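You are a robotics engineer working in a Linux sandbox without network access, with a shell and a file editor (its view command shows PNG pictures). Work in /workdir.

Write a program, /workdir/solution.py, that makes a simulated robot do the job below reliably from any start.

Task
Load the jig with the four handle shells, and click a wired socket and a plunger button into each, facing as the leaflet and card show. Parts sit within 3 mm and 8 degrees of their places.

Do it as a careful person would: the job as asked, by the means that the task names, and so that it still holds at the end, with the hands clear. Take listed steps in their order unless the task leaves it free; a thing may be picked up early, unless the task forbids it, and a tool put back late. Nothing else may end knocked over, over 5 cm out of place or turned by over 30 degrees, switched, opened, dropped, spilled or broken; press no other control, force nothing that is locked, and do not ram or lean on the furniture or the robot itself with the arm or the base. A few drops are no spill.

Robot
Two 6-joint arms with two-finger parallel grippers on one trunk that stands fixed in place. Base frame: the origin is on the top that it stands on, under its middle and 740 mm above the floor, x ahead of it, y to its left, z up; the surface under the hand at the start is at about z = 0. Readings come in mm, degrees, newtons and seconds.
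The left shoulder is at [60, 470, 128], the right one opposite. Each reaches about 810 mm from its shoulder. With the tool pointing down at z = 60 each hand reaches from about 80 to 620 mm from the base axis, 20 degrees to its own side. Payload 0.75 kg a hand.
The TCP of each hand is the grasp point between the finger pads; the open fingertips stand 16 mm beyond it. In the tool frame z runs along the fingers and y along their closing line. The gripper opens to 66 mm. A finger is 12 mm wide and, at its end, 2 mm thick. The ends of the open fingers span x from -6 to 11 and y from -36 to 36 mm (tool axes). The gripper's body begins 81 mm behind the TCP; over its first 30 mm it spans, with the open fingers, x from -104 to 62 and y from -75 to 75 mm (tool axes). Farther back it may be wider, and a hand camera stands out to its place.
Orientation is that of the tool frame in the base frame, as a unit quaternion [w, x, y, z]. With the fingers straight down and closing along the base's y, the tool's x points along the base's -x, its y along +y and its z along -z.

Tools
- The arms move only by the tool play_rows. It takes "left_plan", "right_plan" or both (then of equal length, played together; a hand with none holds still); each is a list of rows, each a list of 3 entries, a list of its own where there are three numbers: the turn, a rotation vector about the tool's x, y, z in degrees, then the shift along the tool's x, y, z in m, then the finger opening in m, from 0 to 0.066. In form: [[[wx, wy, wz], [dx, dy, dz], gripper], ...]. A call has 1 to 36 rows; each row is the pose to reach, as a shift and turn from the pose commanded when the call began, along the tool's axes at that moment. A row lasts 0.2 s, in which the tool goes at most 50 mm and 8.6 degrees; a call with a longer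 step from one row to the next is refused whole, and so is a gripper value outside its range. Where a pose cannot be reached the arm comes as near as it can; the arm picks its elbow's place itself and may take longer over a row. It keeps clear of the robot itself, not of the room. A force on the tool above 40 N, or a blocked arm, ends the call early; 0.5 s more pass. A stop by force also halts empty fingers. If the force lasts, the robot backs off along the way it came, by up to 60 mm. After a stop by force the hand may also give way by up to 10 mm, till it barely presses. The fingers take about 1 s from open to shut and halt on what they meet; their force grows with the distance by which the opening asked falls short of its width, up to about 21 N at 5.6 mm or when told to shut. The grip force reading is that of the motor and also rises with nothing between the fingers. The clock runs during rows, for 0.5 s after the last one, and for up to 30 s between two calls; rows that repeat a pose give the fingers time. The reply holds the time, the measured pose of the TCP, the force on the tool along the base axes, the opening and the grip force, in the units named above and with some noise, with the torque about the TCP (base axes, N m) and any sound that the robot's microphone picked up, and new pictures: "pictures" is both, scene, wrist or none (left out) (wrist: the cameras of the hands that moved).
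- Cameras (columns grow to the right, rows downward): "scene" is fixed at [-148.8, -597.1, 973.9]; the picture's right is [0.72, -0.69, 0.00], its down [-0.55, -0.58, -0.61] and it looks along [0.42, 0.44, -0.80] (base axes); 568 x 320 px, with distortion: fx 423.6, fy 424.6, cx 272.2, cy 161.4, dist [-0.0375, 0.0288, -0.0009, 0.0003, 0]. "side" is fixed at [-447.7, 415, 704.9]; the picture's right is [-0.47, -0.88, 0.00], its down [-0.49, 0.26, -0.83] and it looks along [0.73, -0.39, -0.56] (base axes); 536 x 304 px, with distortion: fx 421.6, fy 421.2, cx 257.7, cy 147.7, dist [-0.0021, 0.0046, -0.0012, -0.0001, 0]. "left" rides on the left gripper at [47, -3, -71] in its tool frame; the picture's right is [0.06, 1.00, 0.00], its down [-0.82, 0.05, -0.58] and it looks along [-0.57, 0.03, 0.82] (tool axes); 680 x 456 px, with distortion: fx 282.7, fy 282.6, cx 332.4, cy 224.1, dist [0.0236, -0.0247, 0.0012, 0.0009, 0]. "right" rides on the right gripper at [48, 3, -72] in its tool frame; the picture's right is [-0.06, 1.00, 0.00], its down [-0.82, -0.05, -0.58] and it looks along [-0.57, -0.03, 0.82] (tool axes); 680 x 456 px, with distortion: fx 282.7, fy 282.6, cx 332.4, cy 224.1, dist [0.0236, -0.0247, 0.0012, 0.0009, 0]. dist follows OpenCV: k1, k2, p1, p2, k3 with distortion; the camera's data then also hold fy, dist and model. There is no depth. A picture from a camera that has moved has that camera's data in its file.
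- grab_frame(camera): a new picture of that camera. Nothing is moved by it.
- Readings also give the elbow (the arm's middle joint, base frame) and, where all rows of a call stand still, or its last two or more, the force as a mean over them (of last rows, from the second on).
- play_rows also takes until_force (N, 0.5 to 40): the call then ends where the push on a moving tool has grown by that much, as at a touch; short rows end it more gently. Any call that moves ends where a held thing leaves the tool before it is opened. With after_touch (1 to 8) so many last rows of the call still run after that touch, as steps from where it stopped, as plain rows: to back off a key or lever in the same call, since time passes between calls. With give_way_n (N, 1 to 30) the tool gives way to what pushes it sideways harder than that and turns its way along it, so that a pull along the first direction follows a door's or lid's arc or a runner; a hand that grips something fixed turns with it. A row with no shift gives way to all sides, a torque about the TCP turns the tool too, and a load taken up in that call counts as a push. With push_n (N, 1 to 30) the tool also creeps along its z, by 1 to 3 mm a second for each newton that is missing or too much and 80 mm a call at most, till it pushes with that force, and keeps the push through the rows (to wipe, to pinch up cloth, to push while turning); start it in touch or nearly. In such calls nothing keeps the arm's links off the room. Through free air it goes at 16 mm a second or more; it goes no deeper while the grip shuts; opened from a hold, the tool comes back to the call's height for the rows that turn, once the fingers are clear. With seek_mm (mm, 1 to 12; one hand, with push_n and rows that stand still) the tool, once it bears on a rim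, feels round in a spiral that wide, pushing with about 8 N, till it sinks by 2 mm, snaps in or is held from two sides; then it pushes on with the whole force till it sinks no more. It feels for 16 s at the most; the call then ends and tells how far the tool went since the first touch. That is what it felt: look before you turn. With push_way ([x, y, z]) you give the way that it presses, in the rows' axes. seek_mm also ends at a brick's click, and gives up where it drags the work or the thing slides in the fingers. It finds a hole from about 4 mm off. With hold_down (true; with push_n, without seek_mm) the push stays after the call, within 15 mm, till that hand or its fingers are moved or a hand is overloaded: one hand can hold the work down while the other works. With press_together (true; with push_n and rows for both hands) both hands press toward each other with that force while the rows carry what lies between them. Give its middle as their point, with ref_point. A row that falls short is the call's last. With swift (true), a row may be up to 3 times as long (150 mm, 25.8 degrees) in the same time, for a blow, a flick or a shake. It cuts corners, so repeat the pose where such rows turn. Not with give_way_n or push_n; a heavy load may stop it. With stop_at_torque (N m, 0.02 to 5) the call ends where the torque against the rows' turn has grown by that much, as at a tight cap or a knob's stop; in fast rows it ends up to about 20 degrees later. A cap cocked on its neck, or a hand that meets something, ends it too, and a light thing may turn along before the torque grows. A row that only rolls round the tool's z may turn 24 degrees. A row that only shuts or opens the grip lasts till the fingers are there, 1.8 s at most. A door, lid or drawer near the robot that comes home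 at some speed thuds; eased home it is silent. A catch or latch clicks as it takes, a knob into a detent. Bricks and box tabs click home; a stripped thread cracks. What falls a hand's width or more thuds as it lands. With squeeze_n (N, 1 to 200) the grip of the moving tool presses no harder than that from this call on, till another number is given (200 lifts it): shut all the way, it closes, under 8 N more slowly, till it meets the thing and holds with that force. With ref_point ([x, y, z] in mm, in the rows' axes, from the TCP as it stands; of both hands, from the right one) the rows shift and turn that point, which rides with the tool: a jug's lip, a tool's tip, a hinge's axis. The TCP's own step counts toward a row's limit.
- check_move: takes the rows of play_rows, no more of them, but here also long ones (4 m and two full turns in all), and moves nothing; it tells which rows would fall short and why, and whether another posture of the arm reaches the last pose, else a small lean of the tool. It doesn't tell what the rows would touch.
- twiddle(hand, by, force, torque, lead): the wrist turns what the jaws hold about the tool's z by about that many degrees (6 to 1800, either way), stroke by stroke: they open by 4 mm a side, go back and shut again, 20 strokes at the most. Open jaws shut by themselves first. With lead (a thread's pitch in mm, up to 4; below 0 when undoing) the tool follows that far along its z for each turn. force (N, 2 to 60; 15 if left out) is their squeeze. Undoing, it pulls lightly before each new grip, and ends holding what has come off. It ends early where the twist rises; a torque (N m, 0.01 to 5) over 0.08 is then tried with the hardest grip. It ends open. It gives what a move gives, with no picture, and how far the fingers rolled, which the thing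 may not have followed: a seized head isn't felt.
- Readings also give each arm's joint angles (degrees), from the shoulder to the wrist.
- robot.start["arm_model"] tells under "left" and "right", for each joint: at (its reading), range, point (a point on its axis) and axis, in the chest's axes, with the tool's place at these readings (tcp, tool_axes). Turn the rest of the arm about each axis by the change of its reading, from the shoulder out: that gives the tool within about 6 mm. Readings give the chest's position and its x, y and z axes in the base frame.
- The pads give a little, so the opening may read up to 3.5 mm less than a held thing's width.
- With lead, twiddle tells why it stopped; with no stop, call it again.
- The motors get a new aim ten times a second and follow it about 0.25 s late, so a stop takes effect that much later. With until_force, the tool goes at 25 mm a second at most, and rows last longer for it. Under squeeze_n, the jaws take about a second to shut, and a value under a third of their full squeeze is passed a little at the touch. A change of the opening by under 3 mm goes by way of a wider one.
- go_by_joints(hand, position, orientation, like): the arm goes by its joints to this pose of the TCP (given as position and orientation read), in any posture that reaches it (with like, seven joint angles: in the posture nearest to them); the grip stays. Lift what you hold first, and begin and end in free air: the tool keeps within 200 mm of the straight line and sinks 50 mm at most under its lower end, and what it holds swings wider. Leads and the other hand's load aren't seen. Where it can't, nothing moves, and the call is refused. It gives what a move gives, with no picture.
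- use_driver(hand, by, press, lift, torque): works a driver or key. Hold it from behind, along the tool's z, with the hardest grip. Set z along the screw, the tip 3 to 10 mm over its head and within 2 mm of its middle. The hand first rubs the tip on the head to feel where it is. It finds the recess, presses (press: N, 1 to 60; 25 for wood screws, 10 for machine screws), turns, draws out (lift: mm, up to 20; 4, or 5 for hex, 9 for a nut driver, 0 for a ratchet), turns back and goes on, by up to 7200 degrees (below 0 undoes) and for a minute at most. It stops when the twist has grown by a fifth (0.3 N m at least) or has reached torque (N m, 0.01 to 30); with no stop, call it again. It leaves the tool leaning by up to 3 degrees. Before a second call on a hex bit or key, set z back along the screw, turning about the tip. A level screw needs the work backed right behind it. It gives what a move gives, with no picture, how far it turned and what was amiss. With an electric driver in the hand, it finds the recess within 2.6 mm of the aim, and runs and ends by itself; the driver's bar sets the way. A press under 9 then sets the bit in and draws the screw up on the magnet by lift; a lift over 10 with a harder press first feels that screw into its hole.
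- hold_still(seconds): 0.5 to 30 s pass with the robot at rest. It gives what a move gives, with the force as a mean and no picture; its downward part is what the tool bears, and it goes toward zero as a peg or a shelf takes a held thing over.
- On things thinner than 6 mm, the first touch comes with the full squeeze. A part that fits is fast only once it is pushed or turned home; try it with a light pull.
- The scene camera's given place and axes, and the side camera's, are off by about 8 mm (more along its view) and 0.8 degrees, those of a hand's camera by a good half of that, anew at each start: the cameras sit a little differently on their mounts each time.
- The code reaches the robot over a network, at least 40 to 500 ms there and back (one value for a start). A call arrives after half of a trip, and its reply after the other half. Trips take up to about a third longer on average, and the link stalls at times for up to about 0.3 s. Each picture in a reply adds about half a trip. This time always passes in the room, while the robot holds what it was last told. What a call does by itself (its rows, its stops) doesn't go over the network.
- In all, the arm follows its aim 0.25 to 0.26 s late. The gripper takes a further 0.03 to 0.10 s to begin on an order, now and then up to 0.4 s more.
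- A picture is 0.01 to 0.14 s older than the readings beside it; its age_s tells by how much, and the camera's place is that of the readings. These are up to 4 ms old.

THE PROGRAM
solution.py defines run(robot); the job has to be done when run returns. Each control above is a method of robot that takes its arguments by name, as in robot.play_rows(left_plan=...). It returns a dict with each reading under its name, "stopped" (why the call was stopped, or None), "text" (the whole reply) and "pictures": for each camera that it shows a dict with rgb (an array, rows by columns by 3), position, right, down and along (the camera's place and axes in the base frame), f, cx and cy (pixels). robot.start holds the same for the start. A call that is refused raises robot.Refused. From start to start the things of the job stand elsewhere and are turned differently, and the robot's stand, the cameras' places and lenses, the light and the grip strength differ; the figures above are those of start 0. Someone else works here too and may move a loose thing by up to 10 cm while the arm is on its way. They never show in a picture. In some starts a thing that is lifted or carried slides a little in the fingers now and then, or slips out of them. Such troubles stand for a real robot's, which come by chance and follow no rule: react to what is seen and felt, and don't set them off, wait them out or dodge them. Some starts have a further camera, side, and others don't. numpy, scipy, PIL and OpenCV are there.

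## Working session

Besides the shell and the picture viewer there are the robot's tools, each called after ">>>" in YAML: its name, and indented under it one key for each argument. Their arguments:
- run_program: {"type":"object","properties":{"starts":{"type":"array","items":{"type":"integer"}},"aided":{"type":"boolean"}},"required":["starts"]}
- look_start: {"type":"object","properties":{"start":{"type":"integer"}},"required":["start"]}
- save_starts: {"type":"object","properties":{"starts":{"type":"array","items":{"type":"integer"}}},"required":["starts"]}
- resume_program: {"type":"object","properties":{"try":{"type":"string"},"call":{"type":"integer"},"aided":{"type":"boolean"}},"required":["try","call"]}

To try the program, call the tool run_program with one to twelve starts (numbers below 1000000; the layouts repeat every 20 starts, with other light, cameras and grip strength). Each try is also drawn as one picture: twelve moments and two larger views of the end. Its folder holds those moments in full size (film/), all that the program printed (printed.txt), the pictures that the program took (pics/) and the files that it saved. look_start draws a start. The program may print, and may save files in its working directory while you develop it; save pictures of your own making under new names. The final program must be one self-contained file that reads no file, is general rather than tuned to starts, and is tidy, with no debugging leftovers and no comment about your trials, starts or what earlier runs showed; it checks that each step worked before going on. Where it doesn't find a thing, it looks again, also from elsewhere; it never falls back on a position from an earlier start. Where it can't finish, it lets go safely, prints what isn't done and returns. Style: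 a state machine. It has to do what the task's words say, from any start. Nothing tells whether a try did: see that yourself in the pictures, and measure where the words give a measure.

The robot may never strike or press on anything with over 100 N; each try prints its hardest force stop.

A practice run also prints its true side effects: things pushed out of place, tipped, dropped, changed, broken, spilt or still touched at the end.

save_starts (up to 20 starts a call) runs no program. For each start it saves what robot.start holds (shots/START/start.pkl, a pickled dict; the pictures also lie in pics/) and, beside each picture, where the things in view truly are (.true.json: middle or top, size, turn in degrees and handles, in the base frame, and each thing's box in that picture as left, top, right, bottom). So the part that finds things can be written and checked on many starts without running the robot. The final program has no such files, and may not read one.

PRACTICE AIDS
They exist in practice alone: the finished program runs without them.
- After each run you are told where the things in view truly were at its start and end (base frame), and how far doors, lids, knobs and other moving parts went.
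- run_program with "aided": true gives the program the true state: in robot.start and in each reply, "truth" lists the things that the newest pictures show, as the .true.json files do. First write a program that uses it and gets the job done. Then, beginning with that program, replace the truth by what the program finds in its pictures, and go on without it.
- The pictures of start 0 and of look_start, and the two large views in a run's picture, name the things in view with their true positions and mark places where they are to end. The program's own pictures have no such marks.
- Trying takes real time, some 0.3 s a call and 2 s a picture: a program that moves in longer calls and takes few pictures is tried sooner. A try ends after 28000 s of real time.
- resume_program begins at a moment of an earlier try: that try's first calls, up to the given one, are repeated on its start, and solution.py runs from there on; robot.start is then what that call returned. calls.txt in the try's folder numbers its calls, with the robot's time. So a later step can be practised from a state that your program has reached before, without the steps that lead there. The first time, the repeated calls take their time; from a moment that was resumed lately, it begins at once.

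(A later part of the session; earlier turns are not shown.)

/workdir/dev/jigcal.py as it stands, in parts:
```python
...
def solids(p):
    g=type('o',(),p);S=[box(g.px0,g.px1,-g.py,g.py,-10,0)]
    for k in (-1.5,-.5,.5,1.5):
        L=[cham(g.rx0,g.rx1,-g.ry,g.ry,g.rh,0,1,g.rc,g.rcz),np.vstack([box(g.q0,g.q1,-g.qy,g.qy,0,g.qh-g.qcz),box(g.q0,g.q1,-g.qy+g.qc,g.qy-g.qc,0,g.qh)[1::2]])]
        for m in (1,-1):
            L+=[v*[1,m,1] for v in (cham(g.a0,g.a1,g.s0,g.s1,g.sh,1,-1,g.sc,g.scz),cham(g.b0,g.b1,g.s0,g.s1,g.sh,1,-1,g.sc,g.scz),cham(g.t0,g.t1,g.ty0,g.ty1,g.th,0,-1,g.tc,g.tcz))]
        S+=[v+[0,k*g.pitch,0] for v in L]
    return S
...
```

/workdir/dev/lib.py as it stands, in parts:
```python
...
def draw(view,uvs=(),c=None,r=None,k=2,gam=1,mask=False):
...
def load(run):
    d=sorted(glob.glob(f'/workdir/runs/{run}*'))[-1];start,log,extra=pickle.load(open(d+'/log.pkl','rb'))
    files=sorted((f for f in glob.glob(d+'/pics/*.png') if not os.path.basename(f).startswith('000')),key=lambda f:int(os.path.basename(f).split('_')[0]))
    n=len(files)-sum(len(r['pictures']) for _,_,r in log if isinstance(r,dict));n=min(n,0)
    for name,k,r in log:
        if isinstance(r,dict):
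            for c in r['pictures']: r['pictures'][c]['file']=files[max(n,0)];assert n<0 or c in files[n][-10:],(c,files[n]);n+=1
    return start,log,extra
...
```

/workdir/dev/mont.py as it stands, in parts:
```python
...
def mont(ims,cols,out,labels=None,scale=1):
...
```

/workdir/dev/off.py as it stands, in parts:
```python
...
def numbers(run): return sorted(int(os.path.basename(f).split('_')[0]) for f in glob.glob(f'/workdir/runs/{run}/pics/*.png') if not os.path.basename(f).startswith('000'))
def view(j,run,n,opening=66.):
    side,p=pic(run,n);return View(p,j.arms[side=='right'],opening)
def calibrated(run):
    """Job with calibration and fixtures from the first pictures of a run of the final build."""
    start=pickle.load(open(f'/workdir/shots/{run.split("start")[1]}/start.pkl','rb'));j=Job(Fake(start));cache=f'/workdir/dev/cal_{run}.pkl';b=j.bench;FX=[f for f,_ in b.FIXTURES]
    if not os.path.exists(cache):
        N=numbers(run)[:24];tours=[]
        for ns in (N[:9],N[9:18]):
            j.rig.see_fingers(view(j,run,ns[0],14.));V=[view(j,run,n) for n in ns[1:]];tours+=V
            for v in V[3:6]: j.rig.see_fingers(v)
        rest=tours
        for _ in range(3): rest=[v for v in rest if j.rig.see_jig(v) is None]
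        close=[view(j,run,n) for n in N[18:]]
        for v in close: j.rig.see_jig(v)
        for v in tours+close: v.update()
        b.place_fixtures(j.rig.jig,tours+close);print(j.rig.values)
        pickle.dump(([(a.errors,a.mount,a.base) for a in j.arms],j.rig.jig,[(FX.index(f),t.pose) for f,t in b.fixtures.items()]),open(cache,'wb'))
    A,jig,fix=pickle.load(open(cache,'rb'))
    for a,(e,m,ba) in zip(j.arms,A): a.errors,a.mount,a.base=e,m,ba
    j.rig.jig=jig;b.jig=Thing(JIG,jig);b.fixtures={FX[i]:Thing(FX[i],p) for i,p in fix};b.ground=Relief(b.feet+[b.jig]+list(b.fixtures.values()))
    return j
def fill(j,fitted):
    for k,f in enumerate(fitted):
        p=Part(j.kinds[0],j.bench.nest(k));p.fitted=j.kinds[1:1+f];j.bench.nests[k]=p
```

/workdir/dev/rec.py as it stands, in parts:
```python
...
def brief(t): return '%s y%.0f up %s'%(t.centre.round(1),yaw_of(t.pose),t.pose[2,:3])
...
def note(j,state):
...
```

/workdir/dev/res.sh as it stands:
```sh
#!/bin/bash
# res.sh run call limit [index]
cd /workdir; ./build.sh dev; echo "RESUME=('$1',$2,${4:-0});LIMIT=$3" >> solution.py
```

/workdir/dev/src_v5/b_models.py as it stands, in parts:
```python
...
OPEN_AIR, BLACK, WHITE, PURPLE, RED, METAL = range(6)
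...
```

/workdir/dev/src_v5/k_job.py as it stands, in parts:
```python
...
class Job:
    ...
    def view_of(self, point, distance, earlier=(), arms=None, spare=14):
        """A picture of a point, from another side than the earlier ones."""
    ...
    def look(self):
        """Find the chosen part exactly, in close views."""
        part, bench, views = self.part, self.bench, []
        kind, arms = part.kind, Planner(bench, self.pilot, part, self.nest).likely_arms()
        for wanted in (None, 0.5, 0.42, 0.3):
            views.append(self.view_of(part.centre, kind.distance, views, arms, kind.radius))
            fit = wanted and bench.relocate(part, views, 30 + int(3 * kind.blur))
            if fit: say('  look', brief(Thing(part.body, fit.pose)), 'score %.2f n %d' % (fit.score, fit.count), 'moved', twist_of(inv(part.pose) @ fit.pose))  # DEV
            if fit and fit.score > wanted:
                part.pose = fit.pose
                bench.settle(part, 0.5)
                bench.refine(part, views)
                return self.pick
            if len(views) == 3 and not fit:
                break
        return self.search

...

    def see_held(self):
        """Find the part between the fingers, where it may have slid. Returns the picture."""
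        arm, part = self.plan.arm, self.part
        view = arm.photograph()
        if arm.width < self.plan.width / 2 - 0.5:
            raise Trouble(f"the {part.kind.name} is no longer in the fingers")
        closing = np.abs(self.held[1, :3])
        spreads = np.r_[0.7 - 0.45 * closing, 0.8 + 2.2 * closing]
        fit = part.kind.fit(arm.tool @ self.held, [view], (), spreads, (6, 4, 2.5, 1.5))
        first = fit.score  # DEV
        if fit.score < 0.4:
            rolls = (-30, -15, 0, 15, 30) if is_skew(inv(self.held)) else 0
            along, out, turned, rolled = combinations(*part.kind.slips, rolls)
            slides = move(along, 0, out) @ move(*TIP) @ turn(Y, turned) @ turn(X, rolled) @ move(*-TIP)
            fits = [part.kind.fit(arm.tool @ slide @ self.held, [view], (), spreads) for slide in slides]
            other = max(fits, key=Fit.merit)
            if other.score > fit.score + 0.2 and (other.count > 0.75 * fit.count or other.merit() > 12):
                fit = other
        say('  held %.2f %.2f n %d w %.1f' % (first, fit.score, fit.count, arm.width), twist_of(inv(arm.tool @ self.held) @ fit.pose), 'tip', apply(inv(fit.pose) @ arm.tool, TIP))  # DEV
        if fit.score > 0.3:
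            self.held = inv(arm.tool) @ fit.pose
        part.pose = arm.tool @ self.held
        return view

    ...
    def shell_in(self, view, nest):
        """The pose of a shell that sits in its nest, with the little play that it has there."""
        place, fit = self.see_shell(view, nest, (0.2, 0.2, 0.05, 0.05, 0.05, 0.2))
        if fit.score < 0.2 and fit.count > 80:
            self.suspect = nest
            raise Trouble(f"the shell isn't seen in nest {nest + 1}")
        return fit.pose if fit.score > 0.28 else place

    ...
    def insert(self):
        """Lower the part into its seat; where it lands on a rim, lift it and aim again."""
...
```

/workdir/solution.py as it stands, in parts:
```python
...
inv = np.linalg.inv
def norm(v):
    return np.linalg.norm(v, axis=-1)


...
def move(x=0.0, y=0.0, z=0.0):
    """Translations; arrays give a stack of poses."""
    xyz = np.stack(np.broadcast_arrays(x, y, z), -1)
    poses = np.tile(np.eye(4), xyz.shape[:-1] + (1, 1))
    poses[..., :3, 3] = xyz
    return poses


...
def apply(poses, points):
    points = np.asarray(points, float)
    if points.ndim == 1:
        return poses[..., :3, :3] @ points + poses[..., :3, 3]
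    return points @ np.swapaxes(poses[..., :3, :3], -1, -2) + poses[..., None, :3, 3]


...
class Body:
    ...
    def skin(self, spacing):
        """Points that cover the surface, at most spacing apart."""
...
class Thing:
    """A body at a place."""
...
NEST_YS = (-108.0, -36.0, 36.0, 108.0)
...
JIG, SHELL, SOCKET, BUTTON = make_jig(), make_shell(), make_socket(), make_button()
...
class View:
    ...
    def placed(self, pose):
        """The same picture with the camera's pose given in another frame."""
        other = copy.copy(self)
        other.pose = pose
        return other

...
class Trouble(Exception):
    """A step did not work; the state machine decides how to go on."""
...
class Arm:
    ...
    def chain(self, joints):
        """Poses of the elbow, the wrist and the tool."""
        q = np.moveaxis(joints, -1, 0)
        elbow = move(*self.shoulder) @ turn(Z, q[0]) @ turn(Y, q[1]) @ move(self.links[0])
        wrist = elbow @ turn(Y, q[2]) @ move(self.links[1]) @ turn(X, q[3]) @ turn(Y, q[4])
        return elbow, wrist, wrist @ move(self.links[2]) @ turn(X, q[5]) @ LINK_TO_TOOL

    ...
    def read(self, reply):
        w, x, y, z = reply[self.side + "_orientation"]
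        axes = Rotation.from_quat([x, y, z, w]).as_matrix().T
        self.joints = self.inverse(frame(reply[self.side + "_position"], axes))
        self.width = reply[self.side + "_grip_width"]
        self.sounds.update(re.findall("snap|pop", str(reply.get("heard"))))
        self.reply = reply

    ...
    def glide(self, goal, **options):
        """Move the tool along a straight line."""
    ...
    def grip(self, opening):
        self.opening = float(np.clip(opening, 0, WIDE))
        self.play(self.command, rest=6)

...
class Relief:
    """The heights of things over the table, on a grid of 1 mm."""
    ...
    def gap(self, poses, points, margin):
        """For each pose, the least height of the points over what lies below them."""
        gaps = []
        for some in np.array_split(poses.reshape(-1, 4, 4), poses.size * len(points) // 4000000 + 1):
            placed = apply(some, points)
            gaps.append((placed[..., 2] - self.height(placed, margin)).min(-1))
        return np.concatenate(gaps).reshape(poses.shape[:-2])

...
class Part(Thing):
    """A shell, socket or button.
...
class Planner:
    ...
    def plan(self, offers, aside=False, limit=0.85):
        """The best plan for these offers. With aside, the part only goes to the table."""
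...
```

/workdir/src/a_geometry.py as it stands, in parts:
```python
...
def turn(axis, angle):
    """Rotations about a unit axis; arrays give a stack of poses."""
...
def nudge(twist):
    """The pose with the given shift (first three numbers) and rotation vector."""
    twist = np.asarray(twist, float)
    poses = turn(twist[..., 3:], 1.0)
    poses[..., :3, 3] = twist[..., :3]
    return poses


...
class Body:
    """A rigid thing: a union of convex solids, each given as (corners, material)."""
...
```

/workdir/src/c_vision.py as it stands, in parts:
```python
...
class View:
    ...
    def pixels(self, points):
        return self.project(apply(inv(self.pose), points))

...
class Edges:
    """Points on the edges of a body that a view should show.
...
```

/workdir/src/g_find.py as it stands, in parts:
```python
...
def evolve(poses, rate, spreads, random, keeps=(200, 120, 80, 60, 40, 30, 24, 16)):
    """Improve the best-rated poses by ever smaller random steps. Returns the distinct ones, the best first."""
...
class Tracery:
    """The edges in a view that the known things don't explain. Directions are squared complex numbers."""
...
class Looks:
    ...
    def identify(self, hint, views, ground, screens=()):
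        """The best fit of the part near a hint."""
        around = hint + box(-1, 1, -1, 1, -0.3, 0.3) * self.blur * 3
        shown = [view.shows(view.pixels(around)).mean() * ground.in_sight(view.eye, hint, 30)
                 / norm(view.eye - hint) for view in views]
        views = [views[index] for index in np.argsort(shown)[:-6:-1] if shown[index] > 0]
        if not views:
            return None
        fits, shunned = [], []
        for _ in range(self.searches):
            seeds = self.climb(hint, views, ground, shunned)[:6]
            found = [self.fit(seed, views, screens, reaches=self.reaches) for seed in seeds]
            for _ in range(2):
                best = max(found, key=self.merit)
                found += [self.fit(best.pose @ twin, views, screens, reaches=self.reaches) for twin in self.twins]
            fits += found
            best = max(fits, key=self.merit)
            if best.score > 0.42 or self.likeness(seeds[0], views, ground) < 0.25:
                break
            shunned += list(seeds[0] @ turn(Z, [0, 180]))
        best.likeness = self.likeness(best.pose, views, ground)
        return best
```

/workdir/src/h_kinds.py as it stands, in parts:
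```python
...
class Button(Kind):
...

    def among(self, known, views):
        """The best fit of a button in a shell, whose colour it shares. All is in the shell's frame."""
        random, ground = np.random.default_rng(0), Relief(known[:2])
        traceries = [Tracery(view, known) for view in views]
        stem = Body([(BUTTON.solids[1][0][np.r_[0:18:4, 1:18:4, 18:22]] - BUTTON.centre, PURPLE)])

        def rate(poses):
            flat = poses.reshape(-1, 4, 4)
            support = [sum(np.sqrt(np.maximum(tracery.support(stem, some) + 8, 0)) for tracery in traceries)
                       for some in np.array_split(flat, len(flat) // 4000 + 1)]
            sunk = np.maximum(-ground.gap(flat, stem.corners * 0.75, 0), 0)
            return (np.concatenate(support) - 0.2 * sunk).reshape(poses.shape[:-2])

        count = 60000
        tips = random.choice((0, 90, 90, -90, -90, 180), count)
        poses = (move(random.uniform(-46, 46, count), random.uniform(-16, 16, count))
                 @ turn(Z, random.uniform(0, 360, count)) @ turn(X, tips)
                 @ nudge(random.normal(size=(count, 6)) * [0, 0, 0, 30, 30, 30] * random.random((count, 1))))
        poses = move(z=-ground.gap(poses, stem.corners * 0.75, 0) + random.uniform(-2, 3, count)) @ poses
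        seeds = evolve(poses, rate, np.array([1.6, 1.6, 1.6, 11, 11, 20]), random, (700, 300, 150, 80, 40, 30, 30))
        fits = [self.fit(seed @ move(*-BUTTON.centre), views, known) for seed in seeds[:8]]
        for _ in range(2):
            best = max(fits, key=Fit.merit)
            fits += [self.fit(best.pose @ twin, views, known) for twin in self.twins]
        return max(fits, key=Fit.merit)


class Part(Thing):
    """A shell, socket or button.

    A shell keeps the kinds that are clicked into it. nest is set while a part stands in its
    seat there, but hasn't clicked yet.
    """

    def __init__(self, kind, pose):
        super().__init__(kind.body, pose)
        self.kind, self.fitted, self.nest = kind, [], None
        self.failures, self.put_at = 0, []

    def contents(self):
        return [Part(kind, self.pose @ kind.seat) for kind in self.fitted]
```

View /workdir/v/m.png

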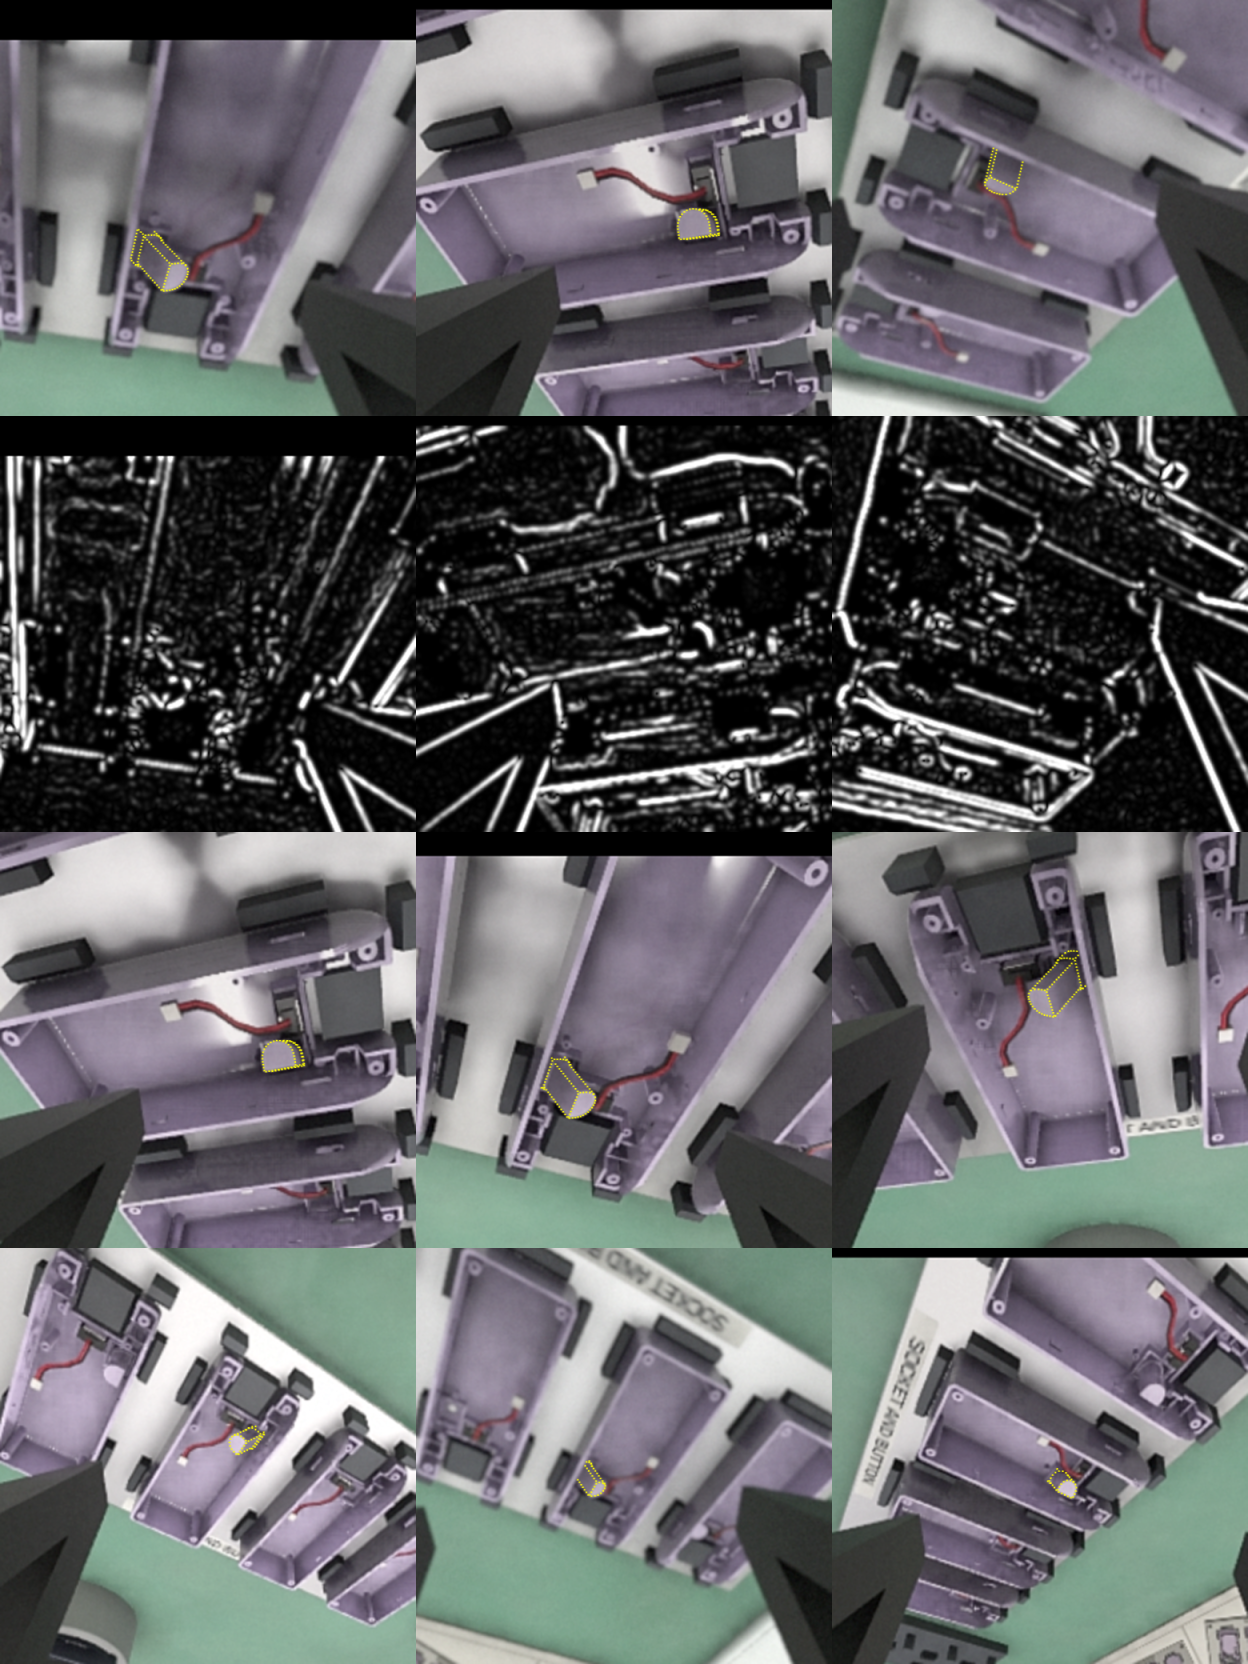

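```bash
cd /workdir && python - <<'E'
def sub(f,a,b):
    s=open(f).read(); assert s.count(a)==1,(f,a,s.count(a)); open(f,'w').write(s.replace(a,b))
f='src/k_job.py'
sub(f,'''        part, bench, views = self.part, self.bench, []
        kind, arms = part.kind, Planner''','''        part, bench, views = self.part, self.bench, []
        if self.lies_in_shell(12):
            return self.pick
        kind, arms = part.kind, Planner''')
sub(f,'''            part.pose = fit.pose
            return self.choose
        self.bench.loose.remove(part)
''','''            part.pose = fit.pose
            return self.choose
        if self.lies_in_shell(150):
            return self.pick
        self.bench.loose.remove(part)
''')
sub(f,'''    def see_held(self):
''','''    def lies_in_shell(self, reach):
        """Look for the part, if it is a button, in the shells that are within reach of where it was."""
        part, shells = self.part, self.bench.nests
        apart = {nest: norm(np.maximum(np.abs(apply(inv(shell.pose), part.centre)[:2]) - [52, 22], 0))
                 for nest, shell in enumerate(shells) if shell and part.body is BUTTON}
        for nest in sorted((nest for nest in apart if apart[nest] < reach), key=apart.get):
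            views = []
            for _ in range(3):
                views.append(self.view_of(apply(shells[nest].pose, [-5, 0, 6]), 150, views, None, 10))
            places = [self.shell_in(view, nest) for view in views]
            known = [Thing(SHELL, move()), Thing(JIG, move(y=-NEST_YS[nest]))]
            known += [Thing(kind.body, kind.seat) for kind in shells[nest].fitted]
            fit = part.kind.among(known, [view.placed(inv(place) @ view.pose) for view, place in zip(views, places)])
            say('  among', nest, brief(Thing(BUTTON, fit.pose)), 'score %.2f n %d' % (fit.score, fit.count), 'gap', Relief(known).gap(fit.pose, BUTTON.skin(2.5), 1))  # DEV
            if fit.score > 0.42 and fit.count > 80:
                part.pose = places[-1] @ fit.pose
                return True
        return False

    def see_held(self):
''')
E
cd dev && cat > mk146.py <<'E'
from off import *
run='038_start146';j=calibrated(run);fill(j,[1,1,1,2]);b=j.bench
p=Part(j.kinds[2],b.nest(2)@j.kinds[2].seat);p.nest=2;p.failures=1;b.loose=[p];j.part=p;j.nest=2;j.aside=False;j.surveys=1;j.pilot.parked={j.arms[0]}
r=j.robot;r.pending=None;r.log=[0]*862;r.snaps=[];lib.note(j,j.check_seat)
pickle.dump((r.start,[('x',{},None)]*862,r.snaps),open(f'/workdir/runs/{run}/log.pkl','wb'))
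E
python mk146.py && cat > hook146.py <<'E'
DROPS=0;SEED=1
def HOOK(j):
    r=j.robot
    for a in j.arms:
        a.read(r.now);T=a.chain(a.joints)[2];q=Rotation.from_matrix(T[:3,:3]).as_quat()
        a.command=a.joints.copy();a.read(r.go_by_joints(hand=a.side,position=T[:3,3].tolist(),orientation=[float(q[3]),*map(float,q[:3])]))
        say('reset',a.joints-a.command)
    j.bench.lacks=lambda kind: kind.body is BUTTON and not j.bench.loose and j.kinds[2] not in j.bench.nests[2].fitted
    j.inspect=lambda:None
    def survey(): raise SystemExit
    j.survey=survey
    rnd=np.random.default_rng(SEED);left=[DROPS];insert=j.insert
    def drop():
        if left[0]==0: return insert()
        left[0]-=1;arm=j.plan.arm;j.part.failures=0;j.part.put_at=[]
        arm.glide(move(rnd.uniform(-45,2),rnd.uniform(0,22),rnd.uniform(0,6))@arm.tool);arm.grip(25);say('DROP')
        raise Trouble('dropped on purpose')
    j.insert=drop
    return j.check_seat
E
cd .. && dev/res.sh 038_start146 862 2000 && cat dev/hook146.py >> solution.py
```

```text
2568 solution.py
```

>>> resume_program:
  try: "038_start146"
  call: 862

```text
start 146: the program ran to its end; ended at 1554 s after 71 calls; force stops 0; side effects: none; picture: runs/040_start146/film.png
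truly, at the start (base frame, mm): handle shell middle [65.0, 103.0, 14.0], turned -178.0 degrees; handle shell middle [485.0, 258.0, 14.0], turned 125.0 degrees; handle shell middle [292.0, 134.0, 19.0], turned 2.0 degrees; handle shell middle [359.0, 235.0, 24.0], turned -92.0 degrees; wired socket middle [326.0, -229.0, 2.0], turned 148.0 degrees; plunger button middle [251.0, -226.0, 10.0], turned 60.0 degrees; wired socket middle [322.0, -94.0, 3.0], turned -143.0 degrees; plunger button middle [348.0, -78.0, 10.0], turned -94.0 degrees; wired socket middle [46.0, -334.0, 2.0], turned 36.0 degrees; plunger button middle [396.0, -289.0, 10.0], turned -102.0 degrees; wired socket middle [364.0, -193.0, 2.0], turned -27.0 degrees; plunger button middle [239.0, -400.0, 10.0], turned -40.0 degrees; leaflet middle [511.0, -45.0, 133.0], turned -90.0 degrees; narrow foam tray middle [257.0, 230.0, 8.0], turned -88.0 degrees; long parts block middle [232.0, -304.0, 14.0], turned -93.0 degrees; detail card middle [559.0, -418.0, 133.0], turned -89.0 degrees
truly, at the end (base frame, mm): handle shell middle [216.0, -154.0, 24.0], turned 0.0 degrees; handle shell middle [216.0, 63.0, 24.0], turned 0.0 degrees; handle shell middle [217.0, -81.0, 24.0], turned 0.0 degrees; handle shell middle [217.0, -10.0, 24.0], turned 0.0 degrees; wired socket middle [227.0, -76.0, 20.0], turned -1.0 degrees; plunger button middle [237.0, -23.0, 21.0], turned 0.0 degrees; wired socket middle [226.0, 68.0, 20.0], turned -2.0 degrees; plunger button middle [236.0, 49.0, 21.0], turned 0.0 degrees; wired socket middle [226.0, -149.0, 20.0], turned -1.0 degrees; plunger button middle [396.0, -289.0, 10.0], turned -102.0 degrees; wired socket middle [227.0, -5.0, 20.0], turned 1.0 degrees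; plunger button middle [239.0, -400.0, 10.0], turned -40.0 degrees; detail card middle [559.0, -418.0, 133.0], turned -89.0 degrees; long parts block middle [232.0, -304.0, 14.0], turned -93.0 degrees; narrow foam tray middle [257.0, 231.0, 8.0], turned -88.0 degrees
Not done: nest 1 has no plunger button; nest 2 has no plunger button
```

```bash
cd /workdir; cat runs/040_start146/dev.txt | cut -c1-220; ls runs | tail -3; sed -i 's/DROPS=0;SEED=1/DROPS=9;SEED=1/' solution.py
```

```text
[863] reset [-0.   -0.02  0.04  0.   -0.02 -0.  ]
[864] reset [ 0.08  0.13  0.15  0.05 -0.14 -0.14]
[867]   jig 0.62 n 239 [-0.82 -0.08  0.04  0.01  0.05 -0.07]
[867]   shell 0.62 n 276 [-0.04 -0.7  -0.04  0.   -0.    0.04]
[867]   seated 0.13 n 42 [-0.33 -0.27  1.33 10.   -3.51 -0.03]
[873]   jig 0.78 n 328 [-0.06  0.17 -0.32 -0.06 -0.13  0.02]
[873]   shell 0.77 n 335 [-0.23 -0.56  0.07  0.02  0.01 -0.  ]
[873]   seated 0.25 n 68 [-0.41 -0.14  1.88 -4.67 -1.97 -0.92]
[880]   jig 0.56 n 229 [-0.12  0.12 -0.1   0.09  0.06 -0.07]
[880]   shell 0.60 n 241 [-0.15 -0.54 -0.01  0.04 -0.01 -0.08]
[880]   seated 0.44 n 28 [ 0.22  0.01  0.44 -0.67  3.56  1.86]
[880] == look plunger button 2 None
[896]   jig 0.58 n 205 [-0.08  0.1   0.5   0.1  -0.02 -0.02]
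[896]   shell 0.65 n 291 [-0.29 -0.66 -0.01  0.04  0.01 -0.12]
[896]   jig 0.68 n 244 [ 0.02  0.3  -0.39  0.02 -0.1   0.03]
[896]   shell 0.75 n 261 [-0.33 -0.44  0.04  0.01  0.   -0.05]
[896]   jig 0.60 n 375 [-0.45  0.26  0.46  0.05  0.17 -0.01]
[896]   shell 0.63 n 288 [-0.36 -0.55 -0.03  0.01 -0.02  0.11]
[896]   among 2 [19.7 -9.6 11.6] y1 up [ 0.03 -0.47  0.88] score 0.56 n 165 gap -4.275069979073719
[896] == pick plunger button 2 None
[896]   plan left cost 2.9 w 9.2/18.7 tip [ 0.   0.1 13.1] back [0.   0.13 0.99] camx [ 0.   1.  -0.1] slant 35/8 -> nest 2 [242.3 -21.   21.4] y0 up [0. 0. 1.] ease 64.85
[903]   hover 0.79 n 54 [ 0.01  0.41 -0.14] [-0.55  0.96 -0.03]
[908]   grasp miss [-0.56  0.22  0.13] width 7.9
[911]   held 0.51 0.51 n 42 w 7.9 [-0.15 -0.22  0.19 -1.45 -0.02 -0.1 ] tip [ 0.16 -0.62 12.85]
[911] == carry plunger button 2 left
[913] == drop plunger button 2 left
[914]   held 0.71 0.71 n 42 w 7.9 [-0.21  0.3  -0.64 -0.02 -0.15 -0.06] tip [ 0.41 -0.93 13.49]
[914]   jig 0.78 n 225 [-0.13  0.42 -0.02 -0.02 -0.11  0.04]
[914]   shell 0.71 n 444 [-0.34  0.51  0.05  0.    0.01  0.26]
[917]   held 0.46 0.46 n 44 w 7.9 [ 0.29 -0.46  0.02 -1.53 -0.09  0.09] tip [ 0.14 -0.83 13.45]
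[917]   jig 0.71 n 205 [ 0.02  0.14 -0.31  0.01 -0.1   0.03]
[917]   shell 0.72 n 474 [-0.28  0.48  0.02 -0.03 -0.01  0.26]
[925]    at [-0.85  0.75  5.03] 0
[926]    at [-0.34 -0.42  4.73] 0
[927]    at [0.46 0.11 3.76] 0
[928]    at [0.64 0.   1.26] 1
[928]    end [ 0.73 -0.24  1.25] h14.7 1
[928] == release plunger button 2 left
[930] == press plunger button 2 left
[930] == choose plunger button 2 left
[930] == <lambda> None 2 None
[933] rss 208 cpu 6.599769079
038_start160
038_start161
040_start146
```

>>> resume_program:
  try: "038_start146"
  call: 862

```text
start 146: the program ran to its end; ended at 2116 s after 351 calls; force stops 0; side effects: none; picture: runs/041_start146/film.png
truly, at the start (base frame, mm): handle shell middle [65.0, 103.0, 14.0], turned -178.0 degrees; handle shell middle [485.0, 258.0, 14.0], turned 125.0 degrees; handle shell middle [292.0, 134.0, 19.0], turned 2.0 degrees; handle shell middle [359.0, 235.0, 24.0], turned -92.0 degrees; wired socket middle [326.0, -229.0, 2.0], turned 148.0 degrees; plunger button middle [251.0, -226.0, 10.0], turned 60.0 degrees; wired socket middle [322.0, -94.0, 3.0], turned -143.0 degrees; plunger button middle [348.0, -78.0, 10.0], turned -94.0 degrees; wired socket middle [46.0, -334.0, 2.0], turned 36.0 degrees; plunger button middle [396.0, -289.0, 10.0], turned -102.0 degrees; wired socket middle [364.0, -193.0, 2.0], turned -27.0 degrees; plunger button middle [239.0, -400.0, 10.0], turned -40.0 degrees; leaflet middle [511.0, -45.0, 133.0], turned -90.0 degrees; narrow foam tray middle [257.0, 230.0, 8.0], turned -88.0 degrees; long parts block middle [232.0, -304.0, 14.0], turned -93.0 degrees; detail card middle [559.0, -418.0, 133.0], turned -89.0 degrees
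truly, at the end (base frame, mm): handle shell middle [218.0, -153.0, 24.0], turned 0.0 degrees; handle shell middle [319.0, -53.0, 19.0], turned 51.0 degrees; handle shell middle [217.0, -81.0, 24.0], turned 0.0 degrees; handle shell middle [216.0, -9.0, 24.0], turned 0.0 degrees; wired socket middle [226.0, -76.0, 20.0], turned -1.0 degrees; plunger button middle [225.0, -8.0, 16.0], turned -24.0 degrees; wired socket middle [321.0, -43.0, 15.0], turned 49.0 degrees; plunger button middle [342.0, -47.0, 14.0], turned 51.0 degrees; wired socket middle [227.0, -148.0, 20.0], turned -1.0 degrees; plunger button middle [396.0, -289.0, 10.0], turned -102.0 degrees; wired socket middle [226.0, -5.0, 20.0], turned 1.0 degrees; plunger button middle [239.0, -400.0, 10.0], turned -40.0 degrees; detail card middle [559.0, -418.0, 133.0], turned -89.0 degrees; long parts block middle [232.0, -304.0, 14.0], turned -93.0 degrees; narrow foam tray middle [257.0, 231.0, 8.0], turned -88.0 degrees
drop: dropped on purpose
pick: there is no way to handle a plunger button where it is
pick: there is no way to handle a plunger button where it is
drop: dropped on purpose
pick: there is no way to handle a plunger button where it is
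pick: there is no way to handle a plunger button where it is
pick: the left arm didn't get to a pose: stopped in row 2 (left hand): the held thing left the tool; the commanded pose is now the measured one
pick: there is no way to handle a plunger button where it is
pick: there is no way to handle a plunger button where it is
Not done: nest 1 has no plunger button; nest 2 has no plunger button; nest 3 has no plunger button
```

```bash
cd /workdir; d=$(ls -d runs/* | tail -1); echo $d; grep -v "jig\|  shell\|  at \|seated" $d/dev.txt | cut -c1-200 | head -120
```

```text
runs/041_start146
[863] reset [-0.   -0.02  0.04  0.   -0.02 -0.  ]
[864] reset [ 0.11  0.09  0.2   0.   -0.04 -0.11]
[880] == look plunger button 2 None
[896]   among 2 [ 19.5 -10.   11.8] y-0 up [ 0.04 -0.5   0.86] score 0.53 n 168 gap -21.501896925422926
[896] == pick plunger button 2 None
[896]   plan left cost 3.8 w 9.2/18.7 tip [ 0.   0.2 14.1] back [0.   0.13 0.99] camx [ 0.   1.  -0.1] slant 38/8 -> nest 2 [242.3 -21.   21.4] y0 up [0. 0. 1.] ease 64.81
[903]   hover 0.78 n 56 [ 0.24  0.34 -0.04] [-0.28  0.37  0.12]
[909]   grasp miss [-0.22 -0.54  0.56] width 8.2
[912]   held 0.48 0.48 n 44 w 8.2 [ 0.38 -0.2   0.15 -2.91 -0.52  0.02] tip [-0.26 -0.59 13.42]
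[912] == carry plunger button 2 left
[914] == drop plunger button 2 left
[916] DROP
[916] TROUBLE dropped on purpose 
[916] == recover plunger button 2 left
[918] == choose plunger button 2 left
[918] == look plunger button 0 None
[934]   among 2 [6.6 0.9 5.9] y-3 up [-0.93  0.35 -0.13] score 0.45 n 118 gap -17.56680823621208
[934] == pick plunger button 0 None
[934] TROUBLE there is no way to handle a plunger button where it is 
[934] == recover plunger button 0 None
[934] == choose plunger button 0 None
[934] == look plunger button 0 None
[950]   among 2 [6.1 0.9 3.9] y155 up [ 0.44 -0.9  -0.02] score 0.43 n 152 gap -17.92246086527573
[950] == pick plunger button 0 None
[950] TROUBLE there is no way to handle a plunger button where it is 
[950] == recover plunger button 0 None
[950] == choose plunger button 0 None
[950] == look plunger button 0 None
[966]   among 2 [5.7 1.  4.2] y157 up [ 0.99 -0.15 -0.01] score 0.41 n 120 gap -18.358111925954802
[982] == search plunger button 0 None
[1014]   among 2 [5.7 0.7 4.1] y154 up [ 0.43 -0.9  -0.01] score 0.38 n 147 gap -17.678773359304536
[1030]   among 3 [ 19.1 -13.7  11.4] y-0 up [0.02 0.01 1.  ] score 0.74 n 97 gap -19.307160201452266
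[1030] == pick plunger button 0 None
[1030]   plan left cost 4.0 w 9.2/15.2 tip [ 0.   0.4 12.4] back [0.   0.5  0.87] camx [-0.  -0.9  0.5] slant 29/30 -> nest 0 [ 242.9 -165.    21.4] y0 up [0. 0. 1.] ease 45.34
[1036]   hover 0.41 n 54 [-0.38 -0.22  0.05] [ 0.03  0.22 -0.06]
[1046]   grasp miss [ 1.3  -1.28 -0.31] width 7.9
[1049]   held 0.54 0.54 n 18 w 7.9 [ 0.11 -1.24 -0.2  -1.76  0.36 -0.05] tip [-0.19  0.27 13.51]
[1049] == carry plunger button 0 left
[1051] == drop plunger button 0 left
[1053] DROP
[1053] TROUBLE dropped on purpose 
[1053] == recover plunger button 0 left
[1055] == carry plunger button 0 left
[1055]   replan left cost 3.7 w 9.2/15.2 tip [-0.2  0.3 13.5] back [-0.01  0.47  0.88] camx [-0.  -0.9  0.5] slant 28/22 -> nest None [346.7 -44.7  10. ] y48 up [0.   0.1  0.99] ease 63.35
[1060] == set_down plunger button 0 left
[1061]   held 0.09 0.67 n 38 w 8.2 [ 0.29  1.68  3.13 14.05  0.87  0.76] tip [-0.64  1.16 10.41]
[1066]   down [-0.84 -1.92  7.08]
[1068] == choose plunger button 0 left
[1068] == look plunger button 0 None
[1084] == search plunger button 0 None
[1114]   among 1 [ 29.1 -11.8   9.1] y-99 up [-0.85 -0.03  0.53] score 0.36 n 92 gap -17.896236632584845
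[1130]   among 2 [6.5 0.6 5.6] y-25 up [ 0.04  1.   -0.07] score 0.56 n 119 gap -16.47717736937631
[1130] == pick plunger button 0 None
[1130] TROUBLE there is no way to handle a plunger button where it is 
[1130] == recover plunger button 0 None
[1130] == choose plunger button 0 None
[1130] == look plunger button 0 None
[1146]   among 2 [6.5 0.7 5.5] y-26 up [ 0.1   0.99 -0.07] score 0.55 n 115 gap -16.826289950039275
[1146] == pick plunger button 0 None
[1146] TROUBLE there is no way to handle a plunger button where it is 
[1146] == recover plunger button 0 None
[1146] == choose plunger button 0 None
[1146] == look plunger button 0 None
[1162]   among 2 [6.3 0.8 5.6] y-25 up [ 0.09  0.99 -0.06] score 0.53 n 114 gap -16.842749693136195
[1162] == pick plunger button 0 None
[1162]   plan left cost 24.3 w 9.2/15.2 tip [ 0.  -1.1 16.3] back [0. 1. 0.] camx [-0. -0.  1.] slant 6/0 -> nest None [346.   56.4   4.3] y0 up [0. 1. 0.] ease 64.66
[1168]   hover 0.51 n 64 [0.   0.12 0.18] [-0.19  0.    0.1 ]
[1177]   grasp miss [ 0.8  -1.26 -1.51] width 7.3
[1178] TROUBLE the left arm didn't get to a pose: stopped in row 2 (left hand): the held thing left the tool; the commanded pose is now the measured one 
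[1178] == recover plunger button 0 left
[1180] == choose plunger button 0 left
[1180] == look plunger button 0 None
[1196]   among 2 [7.3 1.1 4.3] y-17 up [0.92 0.38 0.04] score 0.50 n 119 gap -19.655312395402046
[1196] == pick plunger button 0 None
[1196] TROUBLE there is no way to handle a plunger button where it is 
[1196] == recover plunger button 0 None
[1196] == choose plunger button 0 None
[1196] == look plunger button 0 None
[1211]   among 2 [9.  0.7 4.9] y62 up [-1.    0.01 -0.08] score 0.53 n 129 gap -17.800357262874115
[1211] == pick plunger button 0 None
[1211] TROUBLE there is no way to handle a plunger button where it is 
[1211] == recover plunger button 0 None
[1211] == choose plunger button 0 None
[1211] == <lambda> None 0 None
[1213] rss 266 cpu 65.468423094
```

```bash
cd /workdir && python - <<'E'
def sub(f,a,b):
    s=open(f).read(); assert s.count(a)==1,(f,a,s.count(a)); open(f,'w').write(s.replace(a,b))
f='src/h_kinds.py'
s=open(f).read();a=s.index('    def among(');b=s.index('class Part(Thing)')
s=s[:a]+'''    def among(self, known, views):
        """The best fit of a further button in a shell, whose colour it shares, or None.

        All is in the shell's frame, and the shell and the jig are the first of the known things.
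        """
        random, ground = np.random.default_rng(0), Relief(known[:2])
        traceries = [Tracery(view, known) for view in views]
        stem = Body([(BUTTON.solids[1][0][np.r_[0:18:4, 1:18:4, 18:22]] - BUTTON.centre, PURPLE)])
        core, to_middle = stem.corners * [0.8, 0.8, 0.9], move(*BUTTON.centre)

        def misplaced(poses):
            """How far a button with its middle at each pose would be sunk in something, or afloat."""
            gaps = ground.gap(poses, core, 0)
            taken = sum(norm(poses[..., :3, 3] - thing.centre) < 7 for thing in known if thing.body is BUTTON)
            return np.maximum(0.5 - gaps, 0) + np.maximum(gaps - 10, 0) + 99 * taken

        def rate(poses):
            flat = poses.reshape(-1, 4, 4)
            support = [sum(np.sqrt(np.maximum(tracery.support(stem, some) + 8, 0)) for tracery in traceries)
                       for some in np.array_split(flat, len(flat) // 4000 + 1)]
            return np.concatenate(support).reshape(poses.shape[:-2]) - 0.3 * misplaced(poses)

        def merit(fit):
            return self.merit(fit) - 8 * misplaced(fit.pose @ to_middle)

        count = 60000
        poses = (move(random.uniform(-46, 46, count), random.uniform(-16, 16, count))
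                 @ turn(Z, random.uniform(0, 360, count)) @ turn(X, random.choice((0, 90, -90), count))
                 @ nudge(random.normal(size=(count, 6)) * [0, 0, 0, 30, 30, 30] * random.random((count, 1))))
        poses = move(z=random.uniform(-1, 4, count) - ground.gap(poses, core, 0)) @ poses
        seeds = evolve(poses, rate, np.array([1.6, 1.6, 1.6, 11, 11, 20]), random, (700, 300, 150, 80, 40, 30, 30))
        fits = [self.fit(seed @ inv(to_middle), views, known) for seed in seeds[:8]]
        for _ in range(2):
            twins = max(fits, key=merit).pose @ self.twins
            raised = move(z=np.maximum(0.8 - ground.gap(twins @ to_middle, core, 0), 0)) @ twins
            fits += [self.fit(twin, views, known, (2, 2, 2, 10, 10, 10)) for twin in raised]
        best = max(fits, key=merit)
        best.fault = misplaced(best.pose @ to_middle)  # DEV
        return best if best.score > 0.42 and best.count > 80 and misplaced(best.pose @ to_middle) < 3 else None


'''+s[b:]
open(f,'w').write(s)
f='src/k_job.py'
s=open(f).read();a=s.index("            say('  among'");b=s.index('                part.pose = places[-1]')
s=s[:a]+'''            say('  among', nest, fit and (brief(Thing(BUTTON, fit.pose)), 'score %.2f n %d fault %.1f' % (fit.score, fit.count, fit.fault)))  # DEV
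            if fit is not None:
'''+s[b:]
open(f,'w').write(s)
E
cd dev && ls ../runs/041_start146/pics/*.png | wc -l && cat > t3.py <<'E'
from off import *
import re
run=sys.argv[1];j=calibrated('038_start146');fill(j,[1,1,1,2]);b=j.bench;kind=j.kinds[2];ims=[]
start,log,snaps=pickle.load(open(f'/workdir/runs/{run}/log.pkl','rb'));calls=[i+1 for i,(n,k,r) in enumerate(log) if isinstance(r,dict) and r['pictures']];N=numbers(run)[-len(calls):]
import inspect
src=open('/workdir/src/h_kinds.py').read().replace('return best if best.score > 0.42 and best.count > 80 and misplaced(best.pose @ to_middle) < 3 else None','return best');ns_=dict(lib.__dict__);exec(src,ns_);kind=ns_['Button']()
for line in open(f'/workdir/runs/{run}/dev.txt'):
    m=re.match(r'\[(\d+)\]\s+among (\d)',line)
    if not m or len(sys.argv)>2 and m[1] not in sys.argv[2:]: continue
    c,nest=int(m[1]),int(m[2]);k=sum(x<=c for x in calls);V=[view(j,run,n) for n in N[k-3:k]]
    try: V=[v.placed(inv(j.shell_in(v,nest))@v.pose) for v in V]
    except Trouble as e: print(e);continue
    scr=[Thing(SHELL,move()),Thing(JIG,move(y=-NEST_YS[nest]))]+[Thing(q.body,q.seat) for q in b.nests[nest].fitted]
    t=time.time();f=kind.among(scr,V)
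    print(c,nest,'%.1fs %.2f %d fault %.1f'%(time.time()-t,f.score,f.count,f.fault),lib.brief(Thing(BUTTON,f.pose)),'axis',f.pose[:3,2],flush=True)
    ims+=[draw(v,[Edges(BUTTON,f.pose,v,scr,4).pixels],v.pixels(apply(f.pose,BUTTON.centre)),50,3,0.8) for v in V]
mont(ims[:24],6,OUT)
E
python t3.py 041_start146
```

```text
58
896 2 4.1s 0.53 169 fault 0.0 [19.5 -9.9 11.8] y0 up [ 0.04 -0.5   0.87] axis [-0.04  0.5   0.87]
934 2 3.9s 0.38 160 fault 0.3 [5.  1.3 4.9] y156 up [ 0.18 -0.98 -0.05] axis [-0.41 -0.91 -0.05]
950 2 3.8s 0.47 118 fault 1.1 [6.2 0.8 5.7] y-25 up [ 0.25  0.97 -0.06] axis [-0.41 -0.91 -0.06]
966 2 3.8s 0.38 122 fault 0.5 [6.5 0.7 5.6] y-24 up [-0.07  1.   -0.06] axis [-0.42 -0.91 -0.06]
1014 2 3.7s 0.41 89 fault 0.4 [6.5 0.5 5.2] y-26 up [-0.    1.   -0.03] axis [-0.44 -0.9  -0.03]
1030 3 3.7s 0.29 162 fault 0.0 [ 18.4 -16.9  24.4] y8 up [0.17 0.5  0.85] axis [-0.08 -0.52  0.85]
1114 1 3.6s 0.34 198 fault 0.4 [ 26.8 -16.1  27.3] y-90 up [ 0.62  0.79 -0.01] axis [-1.   -0.   -0.01]
1130 2 3.6s 0.55 114 fault 0.4 [6.5 0.6 5.5] y-25 up [-0.01  1.   -0.07] axis [-0.43 -0.9  -0.07]
1146 2 3.8s 0.56 116 fault 0.7 [6.5 0.7 5.5] y-25 up [ 0.08  0.99 -0.07] axis [-0.42 -0.91 -0.07]
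1162 2 3.4s 0.51 115 fault 0.5 [6.3 0.7 5.7] y-25 up [ 0.08  0.99 -0.06] axis [-0.42 -0.9  -0.06]
1196 2 3.7s 0.28 187 fault 0.1 [ 5.6 -1.4  5.6] y155 up [ 0.31 -0.95  0.06] axis [-0.41 -0.91  0.06]
1211 2 3.6s 0.37 183 fault 0.0 [ 8.5 -0.4  7.7] y-14 up [-0.34 -0.93  0.15] axis [0.29 0.95 0.15]
```

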